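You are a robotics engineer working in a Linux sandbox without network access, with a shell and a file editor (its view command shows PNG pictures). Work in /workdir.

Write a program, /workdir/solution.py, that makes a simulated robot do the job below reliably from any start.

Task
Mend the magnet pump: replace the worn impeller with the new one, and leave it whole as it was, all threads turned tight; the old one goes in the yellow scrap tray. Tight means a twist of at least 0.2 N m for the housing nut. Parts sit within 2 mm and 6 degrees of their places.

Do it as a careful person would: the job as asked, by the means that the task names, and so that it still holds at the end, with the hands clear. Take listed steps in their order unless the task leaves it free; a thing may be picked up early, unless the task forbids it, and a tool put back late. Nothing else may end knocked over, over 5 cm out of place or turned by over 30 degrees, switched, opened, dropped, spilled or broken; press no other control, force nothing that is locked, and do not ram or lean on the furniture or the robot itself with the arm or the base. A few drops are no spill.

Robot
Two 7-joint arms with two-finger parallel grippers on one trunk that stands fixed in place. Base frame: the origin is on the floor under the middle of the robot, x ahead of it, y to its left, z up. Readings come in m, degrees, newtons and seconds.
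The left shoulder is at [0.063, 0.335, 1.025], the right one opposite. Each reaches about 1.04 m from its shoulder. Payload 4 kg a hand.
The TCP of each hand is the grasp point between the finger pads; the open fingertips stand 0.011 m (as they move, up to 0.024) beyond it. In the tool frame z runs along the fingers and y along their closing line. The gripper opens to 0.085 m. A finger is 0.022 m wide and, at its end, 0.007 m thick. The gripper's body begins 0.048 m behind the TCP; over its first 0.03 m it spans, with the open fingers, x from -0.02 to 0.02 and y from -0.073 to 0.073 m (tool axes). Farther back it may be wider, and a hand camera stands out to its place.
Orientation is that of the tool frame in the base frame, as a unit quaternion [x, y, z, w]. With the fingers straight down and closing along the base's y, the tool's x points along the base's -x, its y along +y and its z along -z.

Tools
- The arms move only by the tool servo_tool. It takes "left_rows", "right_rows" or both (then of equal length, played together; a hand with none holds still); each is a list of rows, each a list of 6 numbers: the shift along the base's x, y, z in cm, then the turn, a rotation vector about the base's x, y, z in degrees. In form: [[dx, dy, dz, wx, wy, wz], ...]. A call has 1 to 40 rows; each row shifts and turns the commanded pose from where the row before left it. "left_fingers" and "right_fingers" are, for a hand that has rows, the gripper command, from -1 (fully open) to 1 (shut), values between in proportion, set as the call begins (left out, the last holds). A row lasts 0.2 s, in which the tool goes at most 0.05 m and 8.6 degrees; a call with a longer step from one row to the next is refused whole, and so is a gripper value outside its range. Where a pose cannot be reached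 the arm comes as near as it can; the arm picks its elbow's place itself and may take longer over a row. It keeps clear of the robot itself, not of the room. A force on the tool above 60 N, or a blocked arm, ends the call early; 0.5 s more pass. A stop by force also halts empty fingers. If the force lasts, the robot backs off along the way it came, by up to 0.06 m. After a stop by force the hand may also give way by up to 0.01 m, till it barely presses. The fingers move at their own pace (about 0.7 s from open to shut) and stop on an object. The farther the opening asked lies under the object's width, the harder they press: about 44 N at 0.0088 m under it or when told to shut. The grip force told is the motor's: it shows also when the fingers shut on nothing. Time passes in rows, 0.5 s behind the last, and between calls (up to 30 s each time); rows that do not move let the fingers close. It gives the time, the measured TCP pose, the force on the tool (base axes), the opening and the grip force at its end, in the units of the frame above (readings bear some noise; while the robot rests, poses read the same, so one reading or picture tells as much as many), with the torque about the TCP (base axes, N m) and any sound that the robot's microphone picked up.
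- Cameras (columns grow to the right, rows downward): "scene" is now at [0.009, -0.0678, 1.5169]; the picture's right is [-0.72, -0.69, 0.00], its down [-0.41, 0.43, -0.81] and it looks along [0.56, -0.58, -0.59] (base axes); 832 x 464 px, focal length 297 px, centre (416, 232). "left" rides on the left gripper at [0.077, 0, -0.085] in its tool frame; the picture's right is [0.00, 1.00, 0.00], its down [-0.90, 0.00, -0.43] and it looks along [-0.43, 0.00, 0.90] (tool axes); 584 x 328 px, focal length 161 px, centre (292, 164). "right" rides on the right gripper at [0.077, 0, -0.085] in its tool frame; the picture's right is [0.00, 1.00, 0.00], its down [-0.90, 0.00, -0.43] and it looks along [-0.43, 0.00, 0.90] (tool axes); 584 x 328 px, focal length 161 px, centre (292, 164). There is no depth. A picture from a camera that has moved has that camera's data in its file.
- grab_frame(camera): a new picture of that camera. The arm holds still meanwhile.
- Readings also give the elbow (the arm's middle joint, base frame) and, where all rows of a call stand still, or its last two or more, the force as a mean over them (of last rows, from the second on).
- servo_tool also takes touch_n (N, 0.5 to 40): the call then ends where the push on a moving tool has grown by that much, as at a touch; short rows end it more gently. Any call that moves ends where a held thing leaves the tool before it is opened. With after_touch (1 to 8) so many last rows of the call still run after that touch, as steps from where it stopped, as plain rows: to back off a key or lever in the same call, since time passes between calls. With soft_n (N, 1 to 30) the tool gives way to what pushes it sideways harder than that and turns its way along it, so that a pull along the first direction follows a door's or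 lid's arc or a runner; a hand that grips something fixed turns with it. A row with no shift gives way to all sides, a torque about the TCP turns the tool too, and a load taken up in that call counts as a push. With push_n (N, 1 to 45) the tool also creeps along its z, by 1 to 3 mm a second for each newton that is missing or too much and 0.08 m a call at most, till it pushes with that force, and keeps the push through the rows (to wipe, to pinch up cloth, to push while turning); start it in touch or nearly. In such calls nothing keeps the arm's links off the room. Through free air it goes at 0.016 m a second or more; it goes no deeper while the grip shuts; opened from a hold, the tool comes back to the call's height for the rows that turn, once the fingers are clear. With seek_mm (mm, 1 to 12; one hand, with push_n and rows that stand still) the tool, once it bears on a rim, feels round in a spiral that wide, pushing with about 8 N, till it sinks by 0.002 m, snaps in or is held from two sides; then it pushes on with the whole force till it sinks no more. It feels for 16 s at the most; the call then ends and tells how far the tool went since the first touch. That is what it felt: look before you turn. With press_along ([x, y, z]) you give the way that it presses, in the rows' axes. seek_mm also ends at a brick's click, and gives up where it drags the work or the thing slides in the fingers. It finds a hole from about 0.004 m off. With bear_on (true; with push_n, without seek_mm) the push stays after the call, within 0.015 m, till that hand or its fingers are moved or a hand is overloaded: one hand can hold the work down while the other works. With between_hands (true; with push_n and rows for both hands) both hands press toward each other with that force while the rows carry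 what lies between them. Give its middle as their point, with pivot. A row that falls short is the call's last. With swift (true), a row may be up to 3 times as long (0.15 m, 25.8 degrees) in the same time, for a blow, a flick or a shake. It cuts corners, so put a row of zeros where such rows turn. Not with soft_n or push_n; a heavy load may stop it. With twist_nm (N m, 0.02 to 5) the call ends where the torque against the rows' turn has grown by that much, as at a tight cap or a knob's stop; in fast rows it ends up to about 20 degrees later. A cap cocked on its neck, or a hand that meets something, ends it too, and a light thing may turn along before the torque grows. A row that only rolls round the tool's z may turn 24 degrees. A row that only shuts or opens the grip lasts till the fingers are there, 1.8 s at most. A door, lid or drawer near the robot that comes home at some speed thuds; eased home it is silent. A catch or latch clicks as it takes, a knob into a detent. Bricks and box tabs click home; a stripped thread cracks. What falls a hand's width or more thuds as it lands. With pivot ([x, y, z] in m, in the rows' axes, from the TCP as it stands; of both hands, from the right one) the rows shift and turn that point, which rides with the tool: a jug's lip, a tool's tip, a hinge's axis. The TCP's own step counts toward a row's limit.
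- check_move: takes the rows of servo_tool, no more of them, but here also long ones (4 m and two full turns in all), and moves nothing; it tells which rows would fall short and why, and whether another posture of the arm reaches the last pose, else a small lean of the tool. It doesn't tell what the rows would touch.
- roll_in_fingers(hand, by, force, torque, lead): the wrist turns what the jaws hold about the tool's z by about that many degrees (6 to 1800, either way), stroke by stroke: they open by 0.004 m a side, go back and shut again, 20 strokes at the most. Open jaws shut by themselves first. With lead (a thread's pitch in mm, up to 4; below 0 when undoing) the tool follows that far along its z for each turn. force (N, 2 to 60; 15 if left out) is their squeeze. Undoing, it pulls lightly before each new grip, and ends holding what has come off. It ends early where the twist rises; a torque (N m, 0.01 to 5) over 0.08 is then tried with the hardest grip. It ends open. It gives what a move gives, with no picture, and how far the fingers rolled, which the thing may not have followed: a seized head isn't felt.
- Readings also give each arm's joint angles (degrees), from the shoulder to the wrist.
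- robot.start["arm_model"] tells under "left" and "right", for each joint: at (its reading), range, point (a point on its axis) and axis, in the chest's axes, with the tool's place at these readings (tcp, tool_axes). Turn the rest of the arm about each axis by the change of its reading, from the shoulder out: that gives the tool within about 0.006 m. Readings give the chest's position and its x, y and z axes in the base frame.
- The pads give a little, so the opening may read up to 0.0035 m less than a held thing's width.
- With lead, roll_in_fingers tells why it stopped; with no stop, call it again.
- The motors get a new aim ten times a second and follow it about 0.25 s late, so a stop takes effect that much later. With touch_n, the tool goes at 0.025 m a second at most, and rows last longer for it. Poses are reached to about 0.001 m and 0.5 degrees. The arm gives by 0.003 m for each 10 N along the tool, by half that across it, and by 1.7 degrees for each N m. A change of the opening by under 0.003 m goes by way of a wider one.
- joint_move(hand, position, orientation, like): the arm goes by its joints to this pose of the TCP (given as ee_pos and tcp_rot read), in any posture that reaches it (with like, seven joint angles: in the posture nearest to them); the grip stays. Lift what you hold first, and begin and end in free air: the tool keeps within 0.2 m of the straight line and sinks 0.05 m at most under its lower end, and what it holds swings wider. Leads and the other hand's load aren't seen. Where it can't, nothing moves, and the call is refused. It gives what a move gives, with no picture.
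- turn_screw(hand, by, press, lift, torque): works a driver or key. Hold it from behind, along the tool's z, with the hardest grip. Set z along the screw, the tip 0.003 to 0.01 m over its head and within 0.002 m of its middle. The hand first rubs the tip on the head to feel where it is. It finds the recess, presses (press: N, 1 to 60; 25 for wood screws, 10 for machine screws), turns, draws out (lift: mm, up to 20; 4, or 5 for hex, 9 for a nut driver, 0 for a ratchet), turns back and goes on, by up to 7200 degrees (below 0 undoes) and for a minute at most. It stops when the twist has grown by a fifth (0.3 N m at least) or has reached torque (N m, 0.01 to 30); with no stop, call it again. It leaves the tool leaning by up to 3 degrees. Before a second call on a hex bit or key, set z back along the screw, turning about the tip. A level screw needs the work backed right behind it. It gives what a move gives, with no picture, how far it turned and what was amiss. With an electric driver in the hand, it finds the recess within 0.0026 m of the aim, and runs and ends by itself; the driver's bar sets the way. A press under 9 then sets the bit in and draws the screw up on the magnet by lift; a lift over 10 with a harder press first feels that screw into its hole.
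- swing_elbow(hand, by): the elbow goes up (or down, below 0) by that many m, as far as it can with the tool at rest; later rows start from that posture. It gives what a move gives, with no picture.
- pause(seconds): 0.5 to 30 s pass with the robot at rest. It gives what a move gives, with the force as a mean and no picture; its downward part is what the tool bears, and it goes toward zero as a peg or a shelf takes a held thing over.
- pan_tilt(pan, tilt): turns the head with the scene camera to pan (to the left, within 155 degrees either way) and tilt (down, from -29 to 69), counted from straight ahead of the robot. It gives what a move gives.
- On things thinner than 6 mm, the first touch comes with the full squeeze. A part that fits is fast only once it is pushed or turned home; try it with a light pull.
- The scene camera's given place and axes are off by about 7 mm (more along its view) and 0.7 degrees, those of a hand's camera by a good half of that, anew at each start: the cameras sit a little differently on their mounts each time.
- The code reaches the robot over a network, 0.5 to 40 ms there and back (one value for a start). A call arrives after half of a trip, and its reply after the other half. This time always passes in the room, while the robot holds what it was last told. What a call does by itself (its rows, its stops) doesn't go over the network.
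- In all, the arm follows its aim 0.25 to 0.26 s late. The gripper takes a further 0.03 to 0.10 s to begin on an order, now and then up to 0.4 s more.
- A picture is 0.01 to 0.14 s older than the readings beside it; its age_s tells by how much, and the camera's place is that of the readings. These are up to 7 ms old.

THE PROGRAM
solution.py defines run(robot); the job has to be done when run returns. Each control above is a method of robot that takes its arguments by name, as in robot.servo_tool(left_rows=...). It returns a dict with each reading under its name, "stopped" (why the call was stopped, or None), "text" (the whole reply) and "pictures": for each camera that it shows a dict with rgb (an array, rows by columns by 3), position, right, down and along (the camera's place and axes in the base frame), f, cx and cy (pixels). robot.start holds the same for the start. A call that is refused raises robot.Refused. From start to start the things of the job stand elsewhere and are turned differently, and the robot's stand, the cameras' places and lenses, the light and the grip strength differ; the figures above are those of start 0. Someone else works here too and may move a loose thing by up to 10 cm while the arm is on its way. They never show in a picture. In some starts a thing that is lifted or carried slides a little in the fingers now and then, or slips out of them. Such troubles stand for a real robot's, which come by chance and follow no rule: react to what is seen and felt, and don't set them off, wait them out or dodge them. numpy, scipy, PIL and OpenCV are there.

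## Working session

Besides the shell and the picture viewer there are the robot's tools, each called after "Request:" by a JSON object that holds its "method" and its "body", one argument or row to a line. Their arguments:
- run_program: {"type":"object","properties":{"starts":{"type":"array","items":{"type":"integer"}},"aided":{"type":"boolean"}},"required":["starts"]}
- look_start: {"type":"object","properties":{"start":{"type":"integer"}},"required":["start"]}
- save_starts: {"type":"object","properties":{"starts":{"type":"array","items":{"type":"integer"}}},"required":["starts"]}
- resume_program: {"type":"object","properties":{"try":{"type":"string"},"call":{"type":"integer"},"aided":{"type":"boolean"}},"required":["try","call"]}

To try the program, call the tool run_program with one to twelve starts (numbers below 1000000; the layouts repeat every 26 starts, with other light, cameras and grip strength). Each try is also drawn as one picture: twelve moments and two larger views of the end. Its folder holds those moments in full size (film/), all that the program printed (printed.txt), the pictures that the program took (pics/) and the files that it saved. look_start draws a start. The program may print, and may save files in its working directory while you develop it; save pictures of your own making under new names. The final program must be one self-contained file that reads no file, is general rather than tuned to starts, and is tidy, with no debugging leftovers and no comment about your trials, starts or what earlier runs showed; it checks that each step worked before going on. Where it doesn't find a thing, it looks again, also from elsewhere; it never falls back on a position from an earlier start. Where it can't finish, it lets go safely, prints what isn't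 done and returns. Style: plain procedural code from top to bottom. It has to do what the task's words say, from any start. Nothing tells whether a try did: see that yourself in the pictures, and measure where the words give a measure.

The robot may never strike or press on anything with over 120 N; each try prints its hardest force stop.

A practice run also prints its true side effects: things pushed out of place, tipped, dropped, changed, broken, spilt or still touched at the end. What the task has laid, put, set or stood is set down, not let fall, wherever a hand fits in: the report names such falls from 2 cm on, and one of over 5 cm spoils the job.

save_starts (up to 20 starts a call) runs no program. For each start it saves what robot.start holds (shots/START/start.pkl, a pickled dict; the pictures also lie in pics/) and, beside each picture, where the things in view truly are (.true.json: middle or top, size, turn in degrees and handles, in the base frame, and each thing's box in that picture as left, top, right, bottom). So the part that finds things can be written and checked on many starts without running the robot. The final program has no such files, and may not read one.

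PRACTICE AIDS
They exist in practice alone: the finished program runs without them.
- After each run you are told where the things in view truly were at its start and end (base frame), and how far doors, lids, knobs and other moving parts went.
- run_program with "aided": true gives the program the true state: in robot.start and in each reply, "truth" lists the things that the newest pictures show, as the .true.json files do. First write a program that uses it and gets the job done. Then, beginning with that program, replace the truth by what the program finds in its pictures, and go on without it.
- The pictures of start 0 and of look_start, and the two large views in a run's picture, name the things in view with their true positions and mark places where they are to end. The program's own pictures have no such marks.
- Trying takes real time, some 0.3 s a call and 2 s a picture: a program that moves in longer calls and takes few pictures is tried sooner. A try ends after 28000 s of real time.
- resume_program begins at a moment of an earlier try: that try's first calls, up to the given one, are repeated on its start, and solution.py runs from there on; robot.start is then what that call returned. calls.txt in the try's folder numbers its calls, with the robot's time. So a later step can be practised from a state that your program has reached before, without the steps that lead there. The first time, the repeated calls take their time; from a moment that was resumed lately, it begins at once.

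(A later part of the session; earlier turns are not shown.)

View /workdir/pics/a.png

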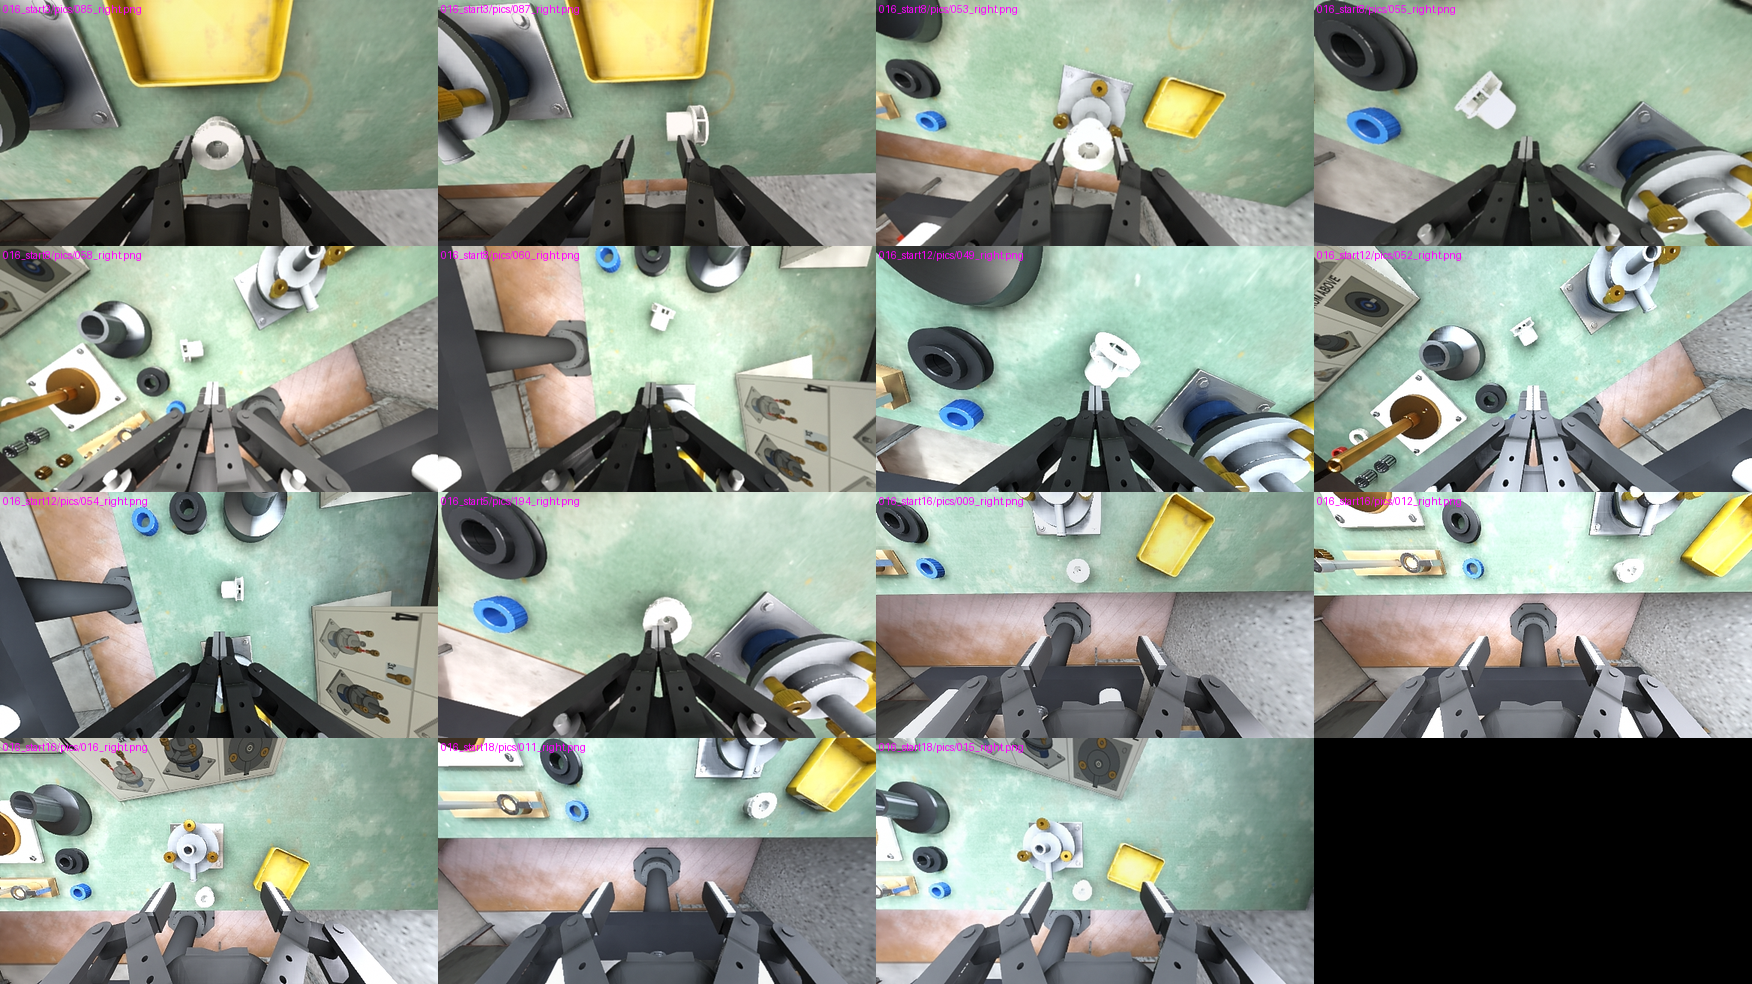

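```bash
cd /workdir && wc -l src/*.py && cat src/a_vision.py
```

```text
  390 src/a_vision.py
  123 src/b_space.py
  117 src/c_motion.py
  394 src/d_job.py
   24 src/x_handle.py
   34 src/z_debug.py
 1082 total
"""Replace the impeller of the magnet pump, with the right arm and its hand camera.

Lengths are in m and angles in degrees. A pose is a place, tilts about x and y, and a turn about z.
A part's place is the middle of its foot. The hand frame has its origin at the TCP and its z back
along the fingers; the fingers close along its y and the camera looks toward its +x.
"""
import cv2
import numpy as np
from scipy import ndimage
from scipy.optimize import least_squares
from scipy.spatial.transform import Rotation as Rot

# ---------------------------------------------------------------- dimensions

BENCH_GUESS = 0.725
SHOULDER = np.array([0.06, -0.33, 1.025])
WRIST_TO_TCP = 0.3095
WRIST_REACH = 0.722
CAMERA_IN_HAND = np.array([-0.077, 0.0, 0.085])
DOWN = Rot.from_quat([0, 1, 0, 0])
UP = np.array([0.0, 0.0, 1.0])
WIDE_OPEN = 0.085
STILL = [np.zeros(6)]

STUDS = [0.05 * np.array([np.cos(a), np.sin(a), 0]) for a in np.radians([0, 110, -110])]
NUTS = ['first nut', 'second nut', 'third nut']
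PITCH = 0.001
STROKE = 192
NUT_FREE = 0.033
# Heights over the bench of the feet of the fitted parts, and of the pins that guide them.
SEAT = {'impeller': 0.032, 'housing': 0.060, 'nut': 0.066}
PIN_TIP = {'impeller': 0.0645, 'housing': 0.075, 'nut': 0.075}
TRAY_HALF = np.array([0.065, 0.055])
TRAY_HEIGHT = 0.03
TRAY_FLOOR = 0.004
STRANGE_HEIGHT = 0.09

# A shape has level rings (x, y, z, radius) that show as edges. Upright cylinders (x, y, radius,
# foot, top) hide them and make up its bulk. It is taken with the TCP at grasp over its foot.
NUT = {
    'rings': [(0, 0, 0.029, 0.0119), (0, 0, 0.029, 0.0037)],
    'lower rings': [(0, 0, 0.0, 0.006)],
    'bulk': [(0, 0, 0.0122, 0.020, 0.029), (0, 0, 0.006, 0.0, 0.020)],
    'grasp': 0.0425, 'width': 0.0245, 'open': 0.042, 'radius': 0.013, 'height': 0.029,
}
IMPELLER = {
    'rings': [(0, 0, 0.044, 0.026), (0, 0, 0.044, 0.011)],
    'lower rings': [(0, 0, 0.0, 0.018)],
    'bulk': [(0, 0, 0.026, 0.032, 0.044), (0, 0, 0.018, 0.0, 0.032)],
    'grasp': 0.053, 'width': 0.052, 'open': 0.066, 'radius': 0.026, 'height': 0.044,
}
HOUSING = {
    'rings': [(0, 0, 0.006, 0.061), (0, 0, 0.023, 0.034), (0, 0, 0.056, 0.012), (0, 0, 0.056, 0.008)]
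    + [(x, y, 0.006, 0.0035) for x, y, _ in STUDS],
    'lower rings': [],
    'bulk': [(0, 0, 0.061, 0.0, 0.006), (0, 0, 0.034, 0.006, 0.023), (0, 0, 0.012, 0.023, 0.056)]
    + [(x, 0, 0.0075, 0.008, 0.023) for x in (-0.04, -0.05, -0.06, -0.07)],
    'grasp': 0.053, 'width': 0.0235, 'open': 0.045, 'radius': 0.077, 'height': 0.056,
}
PUMP = {
    'rings': HOUSING['rings'][:4] + [(x, y, z + 0.006, r) for x, y, _ in STUDS for _, _, z, r in NUT['rings']],
    'bulk': HOUSING['bulk']
    + [(x, y, r, a + 0.006, b + 0.006) for x, y, _ in STUDS for _, _, r, a, b in NUT['bulk']],
}
SHAPES = {'nut': NUT, 'impeller': IMPELLER, 'housing': HOUSING}

# The bench map: its corner, its cells' size and their number along x and y.
MAP_CORNER = np.array([0.40, -0.85])
MAP_CELL = 0.004
MAP_SIZE = (175, 290)

# What the robot has read and found out so far.
S = {}


# ---------------------------------------------------------------- poses

def axes_of(pose):
    return Rot.from_rotvec([pose[3], pose[4], 0], degrees=True) * Rot.from_euler('z', pose[5], degrees=True)


def pose_of(place, axes):
    z = axes.apply(UP)
    tilt = np.cross(UP, z) * np.degrees(np.arccos(np.clip(z[2], -1, 1))) / max(np.hypot(z[0], z[1]), 1e-9)
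    turn = (Rot.from_rotvec(-tilt, degrees=True) * axes).as_rotvec(degrees=True)[2]
    return np.r_[place, tilt[:2], turn]


def posed(points, pose):
    return axes_of(pose).apply(points) + pose[:3]


def compose(outer, inner):
    return pose_of(posed(inner[:3], outer), axes_of(outer) * axes_of(inner))


def inverse(pose):
    return pose_of(-axes_of(pose).inv().apply(pose[:3]), axes_of(pose).inv())


def raised(pose, by):
    return pose + np.r_[0, 0, by, 0, 0, 0]


def tilt_of(pose):
    return np.hypot(pose[3], pose[4])


def apart(a, b):
    return np.hypot(a[0] - b[0], a[1] - b[1])


def heading(angle):
    return np.array([np.cos(np.radians(angle)), np.sin(np.radians(angle)), 0])


def nearest_angle(angle, to, period=360):
    return to + (angle - to + period / 2) % period - period / 2


# ---------------------------------------------------------------- vision

def camera(view, mount=None):
    """The place and axes of a view's camera, corrected for the way it really sits on the hand."""
    mount = S['mount'] if mount is None else mount
    return view['eye'] + view['axes'] @ mount[:3], view['axes'] @ Rot.from_rotvec(mount[3:]).as_matrix()


def project(view, points, mount=None):
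    eye, axes = camera(view, mount)
    d = (points - eye) @ axes
    return d[..., :2] / np.maximum(d[..., 2:], 1e-3) * view['f'] + view['centre']


def gripper_boxes(width):
    """The fingers, their links and the palm as boxes in the hand frame, each a grid of points."""
    inner, tip = width / 2, -0.0245 + 1.7 * width ** 2
    spans = [(0.011, inner, inner + 0.008, tip, 0.02),
             (0.013, inner + 0.006, inner + 0.018, tip + 0.02, 0.03),
             (0.019, inner + 0.006, inner + 0.032, tip + 0.045, 0.05),
             (0.02, 0, 0.073, 0.048, 0.06)]
    return [np.array([(x, side * y, z) for x in (-half, 0, half) for y in np.linspace(y0, y1, 4) for z in (z0, z1)])
            for half, y0, y1, z0, z1 in spans for side in (-1, 1)]


def unhidden(view, blocks):
    """The pixels of a view that these blocks of points in the hand frame leave free."""
    free = np.zeros(view['rgb'].shape[:2], np.uint8)
    free[3:-3, 3:-3] = 1
    for block in blocks:
        outline = cv2.convexHull(np.round(project(in_hand_frame(view), block)).astype(np.int32))
        cv2.fillConvexPoly(free, outline, 0)
    return free


def in_hand_frame(view):
    return dict(view, eye=CAMERA_IN_HAND, axes=view['hand'].inv().as_matrix() @ view['axes'])


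def sample(image, pixels, how=cv2.INTER_LINEAR):
    pixels = np.clip(pixels, -10, 5000).astype(np.float32)
    return cv2.remap(image, pixels[..., 0], pixels[..., 1], how)


def level_grid(corner, size, cell):
    return corner + np.moveaxis(np.indices(size), 0, -1) * cell


def from_above(view, grid, z):
    """The view redrawn on a level grid, and where it is valid."""
    pixels = project(view, np.dstack([grid, np.full(grid.shape[:2], z)]))
    return sample(view['rgb'], pixels), sample(view['free'], pixels, cv2.INTER_NEAREST) > 0


def ring_votes(views, grid, z, radius):
    """For each cell, how well the edges follow a level ring round it: about 1 for a whole ring."""
    cell = grid[1, 0, 0] - grid[0, 0, 0]
    n = int(radius / cell) + 3
    x, y = np.indices((2 * n + 1, 2 * n + 1)) - n
    ring = np.exp(-0.5 * (np.hypot(x, y) - radius / cell) ** 2 / 0.6)
    ring, angle = (ring / ring.sum()).astype(np.float32), np.arctan2(y, x).astype(np.float32)
    along, across, seen = np.zeros((3,) + grid.shape[:2], np.float32)
    for view in views:
        image, valid = from_above(view, grid, z)
        valid = ndimage.binary_erosion(valid)
        gx, gy = (cv2.Sobel(image, cv2.CV_32F, a, 1 - a) / 8 for a in (0, 1))
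        weight = valid / ((gx ** 2 + gy ** 2).sum(2) + 60)
        along += (gx ** 2 - gy ** 2).sum(2) * weight
        across += (2 * gx * gy).sum(2) * weight
        seen += valid
    votes = cv2.filter2D(along, -1, ring * np.cos(2 * angle)) + cv2.filter2D(across, -1, ring * np.sin(2 * angle))
    return votes / np.maximum(cv2.filter2D(seen, -1, ring), 0.8)


def scan(views, shape, z, middle, reach, cell):
    """Likely places of an upright shape with its foot at height z, the likeliest first."""
    centred = [ring for ring in shape['rings'] if ring[:2] == (0, 0)]
    half = reach + centred[0][3]
    grid = level_grid(np.array(middle[:2]) - half, (int(2 * half / cell) + 1,) * 2, cell)
    score = np.mean([ring_votes(views, grid, z + h, r) for _, _, h, r in centred], axis=0)
    near = np.linalg.norm(grid - middle[:2], axis=2) <= reach
    peaks = np.argwhere((score == ndimage.maximum_filter(score, 7)) & near)
    peaks = sorted(map(tuple, peaks), key=lambda peak: -score[peak])[:6]
    return [(score[peak], np.append(grid[peak], z)) for peak in peaks]


def scan_turn(views, shape, place):
    """The turn at which the rings on the three studs' places fit best, and how well they do."""
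    grid = level_grid(place[:2] - 0.07, (141, 141), 0.001)
    rings = {ring[2:] for ring in shape['rings'] if ring[:2] != (0, 0)}
    score = np.mean([ring_votes(views, grid, place[2] + h, r) for h, r in rings], axis=0)
    score = ndimage.maximum_filter(score, 3)
    turns = np.arange(-180, 180)
    spots = np.array([Rot.from_euler('z', turns[:, None], degrees=True).apply(stud) for stud in STUDS])
    votes = sample(score, (spots[..., 1::-1] + 0.07) / 0.001).mean(0)
    return float(turns[votes.argmax()]), votes.max()


def hidden(eye, points, solids):
    out = np.zeros(len(points), bool)
    ray = eye - points
    for x, y, radius, foot, top in solids:
        t0, t1 = np.sort(np.clip((np.array([[foot], [top]]) - points[:, 2]) / ray[:, 2], 0, 1), axis=0)
        start = points[:, :2] - [x, y]
        t = np.clip(-(start * ray[:, :2]).sum(1) / (ray[:, :2] ** 2).sum(1), t0 + 0.004, t1)
        out |= (t1 - t0 > 0.004) & (np.linalg.norm(start + t[:, None] * ray[:, :2], axis=1) < radius + 0.0002)
    return out


def find_edges(view, pixels, normals, window):
    """How far along each normal the best edge lies, and whether there is one."""
    steps = np.arange(-window - 0.5, window + 0.51, 0.25)
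    colours = sample(view['rgb'], pixels[:, None] + normals[:, None] * steps[None, :, None], cv2.INTER_CUBIC)
    slope, steps = np.linalg.norm(colours[:, 4:] - colours[:, :-4], axis=2), steps[2:-2]
    a, b, c = slope[:, :-2], slope[:, 1:-1], slope[:, 2:]
    peaks = b * ((b >= a) & (b > c)) * np.exp(-0.5 * (steps[1:-1] / window) ** 2)
    best = np.arange(len(pixels)), peaks.argmax(1)
    offset = steps[1:-1][best[1]] + 0.125 * (a - c)[best] / np.minimum((a - 2 * b + c)[best], -1e-6)
    return np.clip(offset, -window, window), (peaks[best] > 0) & (b[best] > 10)


def fit(views, shape, pose, leeway, windows=(3, 2, 1.5), calibrate=False):
    """Fit a shape's rings to the edges in the views.

    Each figure of the pose may change by about its leeway. Gives the pose, and the share of the
    rings in sight that lies on an edge. With calibrate the camera's mount is fitted too.
    """
    angles = [np.linspace(0, 2 * np.pi, int(14 + 1300 * ring[3]), endpoint=False) for ring in shape['rings']]
    which = np.concatenate([np.full(len(a), k) for k, a in enumerate(angles)])
    angles, rings = np.concatenate(angles), np.array(shape['rings'], float)[which]
    outward = np.c_[np.cos(angles), np.sin(angles), 0 * angles]
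    points = rings[:, :3] + rings[:, 3:] * outward
    first = np.r_[pose, S['mount'], np.zeros(which[-1] + 1)]
    spread = np.r_[leeway, [0.01 * calibrate] * 6, [0.0001] * (which[-1] + 1)]
    free = spread > 0

    def unpack(step):
        x = first.copy()
        x[free] += step * spread[free]
        return x[:6], x[6:12], points + outward * x[12:][which, None]

    def misfit(step, matches):
        pose, mount, swollen = unpack(step)
        world = posed(swollen, pose)
        gaps = [((project(view, world[use], mount) - at) * normals).sum(1) for view, use, at, normals in matches]
        return np.concatenate(gaps + [0.3 * step])

    step = np.zeros(free.sum())
    for window in windows:
        pose, mount, swollen = unpack(step)
        matches, in_sight = [], 0
        for view in views:
            pixels = project(view, posed(swollen, pose), mount)
            tangent = project(view, posed(swollen + 1e-4 * np.cross(UP, outward), pose), mount) - pixels
            normals = tangent[:, ::-1] * [1, -1] / np.linalg.norm(tangent, axis=1)[:, None]
            offset, found = find_edges(view, pixels, normals, window)
            eye = axes_of(pose).inv().apply(camera(view, mount)[0] - pose[:3])
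            visible = sample(view['free'], pixels[None], cv2.INTER_NEAREST)[0] > 0
            visible &= ~hidden(eye, points, shape['bulk'])
            use = visible & found
            matches.append((view, use, (pixels + normals * offset[:, None])[use], normals[use]))
            in_sight += visible.sum()
        step = least_squares(misfit, step, args=(matches,), loss='soft_l1', f_scale=window / 6, max_nfev=12).x
    pose, mount, _ = unpack(step)
    if calibrate:
        S['mount'] = mount
    on_edge = (np.abs(misfit(step, matches)[:-len(step)]) < 0.6).sum()
    return pose, on_edge / max(in_sight, 0.4 * len(points))


def top_colours(views, shape, pose):
    """The colour of a part's top face in each view that shows it."""
    (_, _, z, outer), (_, _, _, inner) = shape['rings'][:2]
    angles = np.linspace(0, 2 * np.pi, 24, endpoint=False)
    points = posed(np.c_[np.cos(angles), np.sin(angles), 0 * angles] * (outer + inner) / 2 + z * UP, pose)
    colours = []
    for view in views:
        pixels = project(view, points)[None]
        visible = sample(view['free'], pixels, cv2.INTER_NEAREST) > 0
        if visible.sum() > 8:
            colours.append(np.median(sample(view['rgb'], pixels)[visible], axis=0))
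    return np.array(colours).reshape(-1, 3)


def greenness(rgb):
    red, green, blue = np.moveaxis(np.log(rgb + 8), -1, 0)
    return np.minimum(green - (red + blue) / 2, 2 * (green - red) + 0.06)


def is_bench(rgb):
    return greenness(cv2.GaussianBlur(rgb, (0, 0), 0.8)) > 0.42 * S['greenness']


def is_yellow(rgb):
    red, green, blue = np.moveaxis(rgb, -1, 0)
    return (green - blue > 0.2 * green + 5) & (red > 0.97 * green) & (green > 0.72 * red)


def is_warm(rgb):
    red, green, blue = np.moveaxis(rgb, -1, 0)
    return (red - blue > 0.25 * red + 5) & (red > 0.95 * green)


def is_white(rgb):
    return (rgb.min(-1) > 0.8 * rgb.max(-1)) & (rgb.min(-1) > 130)


def colour_share(views, z, test):
    """For each cell of the bench map, the share of the views in which its colour passes the test,
    and whether any view shows it."""
    grid = level_grid(MAP_CORNER, MAP_SIZE, MAP_CELL)
    passed, seen = np.zeros((2,) + MAP_SIZE)
    for view in views:
        image, valid = from_above(view, grid, z)
        passed += test(image) & valid
        seen += valid
    return passed / np.maximum(seen, 1), seen > 0


def in_box(points, middle, turn, half):
    c, s = np.cos(np.radians(turn)), np.sin(np.radians(turn))
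    return (np.abs((points - middle[:2]) @ [[c, -s], [s, c]]) <= half).all(-1)


def tray_in(views):
    """The pose of the yellow tray's floor, if the views show it."""
    yellow, seen = colour_share(views, S['bench'] + TRAY_HEIGHT, is_yellow)
    points = level_grid(np.full(2, -26 * MAP_CELL), (53, 53), MAP_CELL)
    best = (0.5, None)
    for turn in range(0, 180, 6):
        inner, box, outer = (in_box(points, np.zeros(2), turn, TRAY_HALF + grow) for grow in (-0.016, 0, 0.014))
        shares = []
        for area in (box, box & ~inner, outer & ~box):
            kernel = area / area.sum()
            shares.append(cv2.filter2D(yellow, -1, kernel) / np.maximum(cv2.filter2D(seen * 1.0, -1, kernel), 0.7))
        score = (shares[0] + shares[1]) / 2 - shares[2]
        peak = np.array(np.unravel_index(score.argmax(), MAP_SIZE))
        if score.max() > best[0]:
            best = (score.max(), np.r_[MAP_CORNER + peak * MAP_CELL, S['bench'] + TRAY_FLOOR, 0, 0, turn])
    log('tray', *best) #D
    return best[1]


def pump_in(views):
    """The place and the turn of the closed pump, from the view that shows it best."""
    best = (1.0, None, None)
    middle = MAP_CORNER + np.array(MAP_SIZE) * MAP_CELL / 2
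    for view in views:
        for score, place in scan([view], PUMP, S['bench'] + SEAT['housing'], middle, 0.5, 0.002)[:3]:
            turn, votes = scan_turn([view], PUMP, place)
            if score + votes > best[0]:
                best = (score + votes, place, turn)
    return best[1:]


def fit_pump_and_mount(views, far_views, place, turn):
    """Fit the pump's pose together with the camera's mount, from views all round the pump."""
    seen = [project(view, scan([view], PUMP, place[2], place, 0.03, 0.001)[0][1] + 0.025 * UP) for view in views]

    def misfit(x):
        mount, point = S['mount'] + np.r_[x[:3], 0, 0, 0], place + np.r_[x[3:], 0.025]
        return np.concatenate([project(view, point, mount) - at for view, at in zip(views, seen)] + [100 * x[:3]])

    x = least_squares(misfit, np.zeros(5), x_scale=0.001, loss='soft_l1').x
    S['mount'] = S['mount'] + np.r_[x[:3], 0, 0, 0]
    pose = np.r_[place + np.r_[x[3:], 0], 0, 0, turn]
    leeway = (0.01, 0.01, 0.01, 0, 0, 3)
    pose, _ = fit(views, PUMP, pose, leeway, (6, 4, 3, 2), calibrate=True)
    return fit(views + far_views, PUMP, pose, leeway, (3, 2, 1.5, 1.5), calibrate=True)
```

```bash
cd /workdir && cat src/b_space.py src/c_motion.py
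```

```text
# ---------------------------------------------------------------- room on the bench

def kind_of(name):
    return name.split()[-1]


def stud_pose(k):
    return compose(S['pump'], np.r_[STUDS[k] + (SEAT['nut'] - SEAT['housing']) * UP, 0, 0, 0])


def map_bench(views):
    """Mark where the bench ends and where things stand that are no part of the job."""
    grid = level_grid(MAP_CORNER, MAP_SIZE, MAP_CELL)
    near_pump = np.linalg.norm(grid - S['pump'][:2], axis=2) < 0.3
    pictures = [from_above(view, grid, S['bench']) for view in views]
    S['greenness'] = np.percentile(np.concatenate([greenness(rgb[valid & near_pump]) for rgb, valid in pictures]), 60)
    share, seen = colour_share(views, S['bench'], is_bench)
    covered = ndimage.binary_closing(share < 0.45, iterations=2, border_value=1)
    covered = ndimage.binary_opening(covered, iterations=2, border_value=1)
    covered &= np.linalg.norm(grid - S['pump'][:2], axis=2) > 0.105
    covered &= ~in_box(grid, S['tray'], S['tray'][5], TRAY_HALF + 0.012)
    for name, pose in S['parts'].items():
        covered &= np.linalg.norm(grid - pose[:2], axis=2) > SHAPES[kind_of(name)]['radius'] + 0.025
    S['off bench'] = np.cumsum(~covered, axis=0) == 0
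    S['strange'] = covered & ~S['off bench']


def height_map(without=()):
    """How high over the bench things reach in each cell of the map."""
    grid = level_grid(MAP_CORNER, MAP_SIZE, MAP_CELL)
    heights = np.where(S['strange'], STRANGE_HEIGHT, 0.0)
    heights[in_box(grid, S['tray'], S['tray'][5], TRAY_HALF)] = TRAY_HEIGHT
    heights[in_box(grid, S['tray'], S['tray'][5], TRAY_HALF - 0.008)] = TRAY_FLOOR
    heights[in_box(grid, S['pump'], S['pump'][5], 0.068)] = 0.015
    posts = [(S['pump'], 0.062, SEAT['housing'])] + [(stud_pose(k), 0.003, PIN_TIP['nut']) for k in range(3)]
    for name, pose in S['parts'].items():
        if name not in without and name != S['held']:
            posts += [(posed([x, y, 0], pose), radius, posed([x, y, top], pose)[2] - S['bench'])
                      for x, y, radius, _, top in SHAPES[kind_of(name)]['bulk']]
    for place, radius, top in posts:
        inside = np.linalg.norm(grid - place[:2], axis=2) <= radius + MAP_CELL / 2
        heights[inside] = np.maximum(heights[inside], top)
    return heights


def outline(shape):
    """Points on the rims of a shape's bulk."""
    circle = np.array([heading(angle) for angle in range(0, 360, 20)])
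    return np.vstack([circle * radius + [x, y, z] for x, y, radius, *ends in shape['bulk'] for z in ends])


def hand_points(width):
    """Points on the gripper, its camera and what it holds, in the hand frame."""
    points = gripper_boxes(width) + [[(x, y, 0.062) for x in (-0.1, -0.075, -0.05, 0.04) for y in (-0.025, 0, 0.025)]]
    if S['held']:
        points.append(posed(outline(SHAPES[kind_of(S['held'])]), S['grip']))
    return np.vstack(points)


def clearance(points, heights):
    """The least distance from these points to anything that stands on the bench, up to 0.03."""
    cells = np.argwhere(heights > TRAY_FLOOR)
    xy, tops = MAP_CORNER + cells * MAP_CELL, S['bench'] + heights[tuple(cells.T)]
    near = ((xy > points[:, :2].min(0) - 0.03) & (xy < points[:, :2].max(0) + 0.03)).all(1)
    level = ((points[:, None, :2] - xy[near]) ** 2).sum(2)
    return np.sqrt((level + np.maximum(points[:, 2:] - tops[near], 0) ** 2).min(initial=0.03 ** 2))


def easy_yaw(place):
    """The hand's turn with the wrist in the middle of its range: the camera looks at the shoulder."""
    return 180 + np.degrees(np.arctan2(place[1] - SHOULDER[1], place[0] - SHOULDER[0]))


def in_reach(pose):
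    return np.linalg.norm(posed(WRIST_TO_TCP * UP, pose) - SHOULDER) <= WRIST_REACH


def lean_into_reach(pose):
    """The pose, with the fingers leant away from the shoulder as far as the arm's length needs."""
    pose = np.array(pose, float)
    for _ in range(120):
        if in_reach(pose):
            break
        pose[3:5] += 0.5 * heading(easy_yaw(pose) + 90)[:2]
    return pose


def best_grasp(name, pose):
    """The hand pose that takes an upright part from above with the most room round the hand."""
    shape, heights = SHAPES[kind_of(name)], height_map([name])
    points, easy = hand_points(shape['open']), easy_yaw(pose)
    yaws = easy + np.arange(-120, 121, 15)
    if shape is HOUSING:
        yaws = nearest_angle(pose[5], easy, 180) + np.array([-30, -15, 0, 15, 30])
    middle, best = yaws[len(yaws) // 2], (-np.inf, None)
    for yaw in yaws:
        for lean in sorted(range(-36, 37, 2), key=abs):
            grasp = np.r_[pose[:3] + (shape['height'] - 0.006) * UP, lean * heading(yaw + 90)[:2], yaw]
            grasp[:3] = posed((shape['grasp'] - shape['height'] + 0.006) * UP, grasp)
            if in_reach(raised(grasp, 0.015)):
                room = min(clearance(posed(points, grasp), heights), 0.02)
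                score = room - 0.00003 * abs(yaw - middle) - 0.0008 * abs(lean)
                best = max(best, (score, grasp), key=lambda pair: pair[0])
                break
    if best[1] is None:
        raise RuntimeError(f'the {name} is out of reach')
    return best[1]


def free_spot(name, near):
    """A place on the bench for a part, with room for the hand, in easy reach and close by."""
    grid, radius = level_grid(MAP_CORNER, MAP_SIZE, MAP_CELL), SHAPES[kind_of(name)]['radius']
    heights = height_map([name])
    heights[in_box(grid, S['tray'], S['tray'][5], TRAY_HALF)] = TRAY_HEIGHT
    from_low = ndimage.distance_transform_edt(heights == 0) * MAP_CELL - max(radius + 0.025, 0.06)
    from_tall = ndimage.distance_transform_edt(heights < 0.058) * MAP_CELL - max(radius + 0.04, 0.085)
    from_edge = ndimage.distance_transform_edt(~S['off bench']) * MAP_CELL - max(radius + 0.03, 0.09)
    from_shoulder = np.linalg.norm(grid - SHOULDER[:2], axis=2)
    room = np.min([from_low, from_tall, from_edge, 0.705 - from_shoulder, from_shoulder - 0.45], axis=0)
    score = 20 * np.minimum(room, 0) - np.linalg.norm(grid - near[:2], axis=2)
    return np.append(grid[np.unravel_index(score.argmax(), MAP_SIZE)], S['bench'])


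# ---------------------------------------------------------------- motion

def here():
    reply = S['reply']
    pose = pose_of(reply['right_ee_pos'], Rot.from_quat(reply['right_tcp_rot']) * DOWN.inv())
    pose[5] = nearest_angle(pose[5], easy_yaw(pose))
    return pose


def opening():
    return S['reply']['right_gripper_width']


def upward_force():
    return S['reply'].get('right_mean force', S['reply']['right_contact_force'])[2]


def servo(robot, rows, width=None, **stops):
    """Play rows on the right arm, with the fingers sent to a width; tells if it was stopped."""
    if width is not None:
        stops['right_fingers'] = float(np.clip(1 - 2 * width / WIDE_OPEN, -1, 1))
    rows = np.array(rows, float).tolist()
    for first in range(0, len(rows), 40):
        S['reply'] = robot.servo_tool(right_rows=rows[first:first + 40], **stops)
        trace(rows[first:first + 40], stops) #D
        if S['reply']['stopped']:
            return True
    return False


def rows_along(path, step=0.04):
    rows = []
    for start, end in zip(path, path[1:]):
        count = max(np.linalg.norm((end - start)[:3]) / step, np.linalg.norm((end - start)[3:]) / 8, 1)
        poses = np.linspace(start, end, int(np.ceil(count)) + 1)
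        rows += [np.r_[100 * (b - a)[:3], (axes_of(b) * axes_of(a).inv()).as_rotvec(degrees=True)]
                 for a, b in zip(poses, poses[1:])]
    return rows


def roll_rows(angle, per_row=24):
    """Rows that turn the hand about the fingers, anticlockwise as seen from above."""
    count = int(np.ceil(abs(angle) / per_row))
    return [np.r_[0, 0, 0, axes_of(here()).apply(UP) * angle / count]] * count


def rise_row(by):
    return [np.r_[0, 0, 100 * by, 0, 0, 0]]


def move(robot, pose, width=None, step=0.04, **stops):
    return servo(robot, rows_along([here(), pose], step), width, **stops)


def settle(robot, pose, within=0.0004):
    """Close in on a pose that the hand has all but reached."""
    for _ in range(5):
        error = pose - here()
        if apart(pose, here()) < within and abs(error[2]) < 0.0008 and np.abs(error[3:]).max() < 0.6:
            return
        move(robot, here() + error * (0.7 if np.abs(error[:3]).max() < 0.002 else 1))


def feel_down(robot, depth, touch=2.5, step=0.001):
    """Lower the hand till it touches something; tells whether it did."""
    count = int(np.ceil(depth / step))
    return servo(robot, rise_row(-depth / count) * count, touch_n=touch)


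def set_fingers(robot, width):
    servo(robot, STILL * 3, width)


def travel(robot, goal, width=None):
    """Rise as far as the things on the way need, cross over, and come down to the goal."""
    start, goal = here(), np.array(goal, float)
    goal[5] = nearest_angle(goal[5], easy_yaw(goal))
    count = int(max(apart(start, goal) / 0.02, np.linalg.norm((goal - start)[3:]) / 4)) + 2
    way = np.linspace(start, goal, count)
    heights = S['bench'] + ndimage.maximum_filter(height_map(), 7) if 'strange' in S else None
    points, level = hand_points(max(opening(), width or 0)), max(start[2], goal[2])
    for pose in way if heights is not None else []:
        world = posed(points, lean_into_reach(np.r_[pose[:2], level, pose[3:]]))
        cells = np.clip(np.round((world[:, :2] - MAP_CORNER) / MAP_CELL).astype(int), 0, np.array(MAP_SIZE) - 1)
        level += max((heights[tuple(cells.T)] - world[:, 2]).max() + 0.012, 0)
    way[:, 2] = level
    way = [lean_into_reach(pose) for pose in way]
    rows = rows_along([start, way[0]]) + STILL if level > start[2] + 0.004 else rows_along([start, way[0]])
    rows += rows_along(way[:-1:2] + way[-1:], 0.045)
    rows += (STILL if level > goal[2] + 0.004 else []) + rows_along([way[-1], lean_into_reach(goal)]) + STILL
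    if servo(robot, rows, width):
        check_held()
        raise RuntimeError('the arm met something on its way')


def look(robot):
    picture = robot.grab_frame(camera='right')['pictures']['right']
    # The camera's stated place and the TCP's reading disagree by a small constant shift.
    S['shifts'].append(picture['position'] - posed(CAMERA_IN_HAND, here()))
    view = {'rgb': picture['rgb'].astype(np.float32), 'eye': picture['position'] - np.mean(S['shifts'], axis=0),
            'axes': np.array([picture['right'], picture['down'], picture['along']]).T, 'hand': axes_of(here()),
            'f': picture['f'], 'centre': np.array([picture['cx'], picture['cy']]) - 0.5}
    view['free'] = unhidden(view, gripper_boxes(opening()))
    keep(view) #D
    return view


def viewpoint(place, yaw, height, past, tilt):
    """A hand pose past a place, so that the camera is over it; tilt turns its look more downward."""
    return np.r_[(place[:3] + past * heading(yaw))[:2], S['bench'] + height, tilt * heading(yaw + 90)[:2], yaw]


def look_from(robot, pose):
    travel(robot, pose)
    return look(robot)
```

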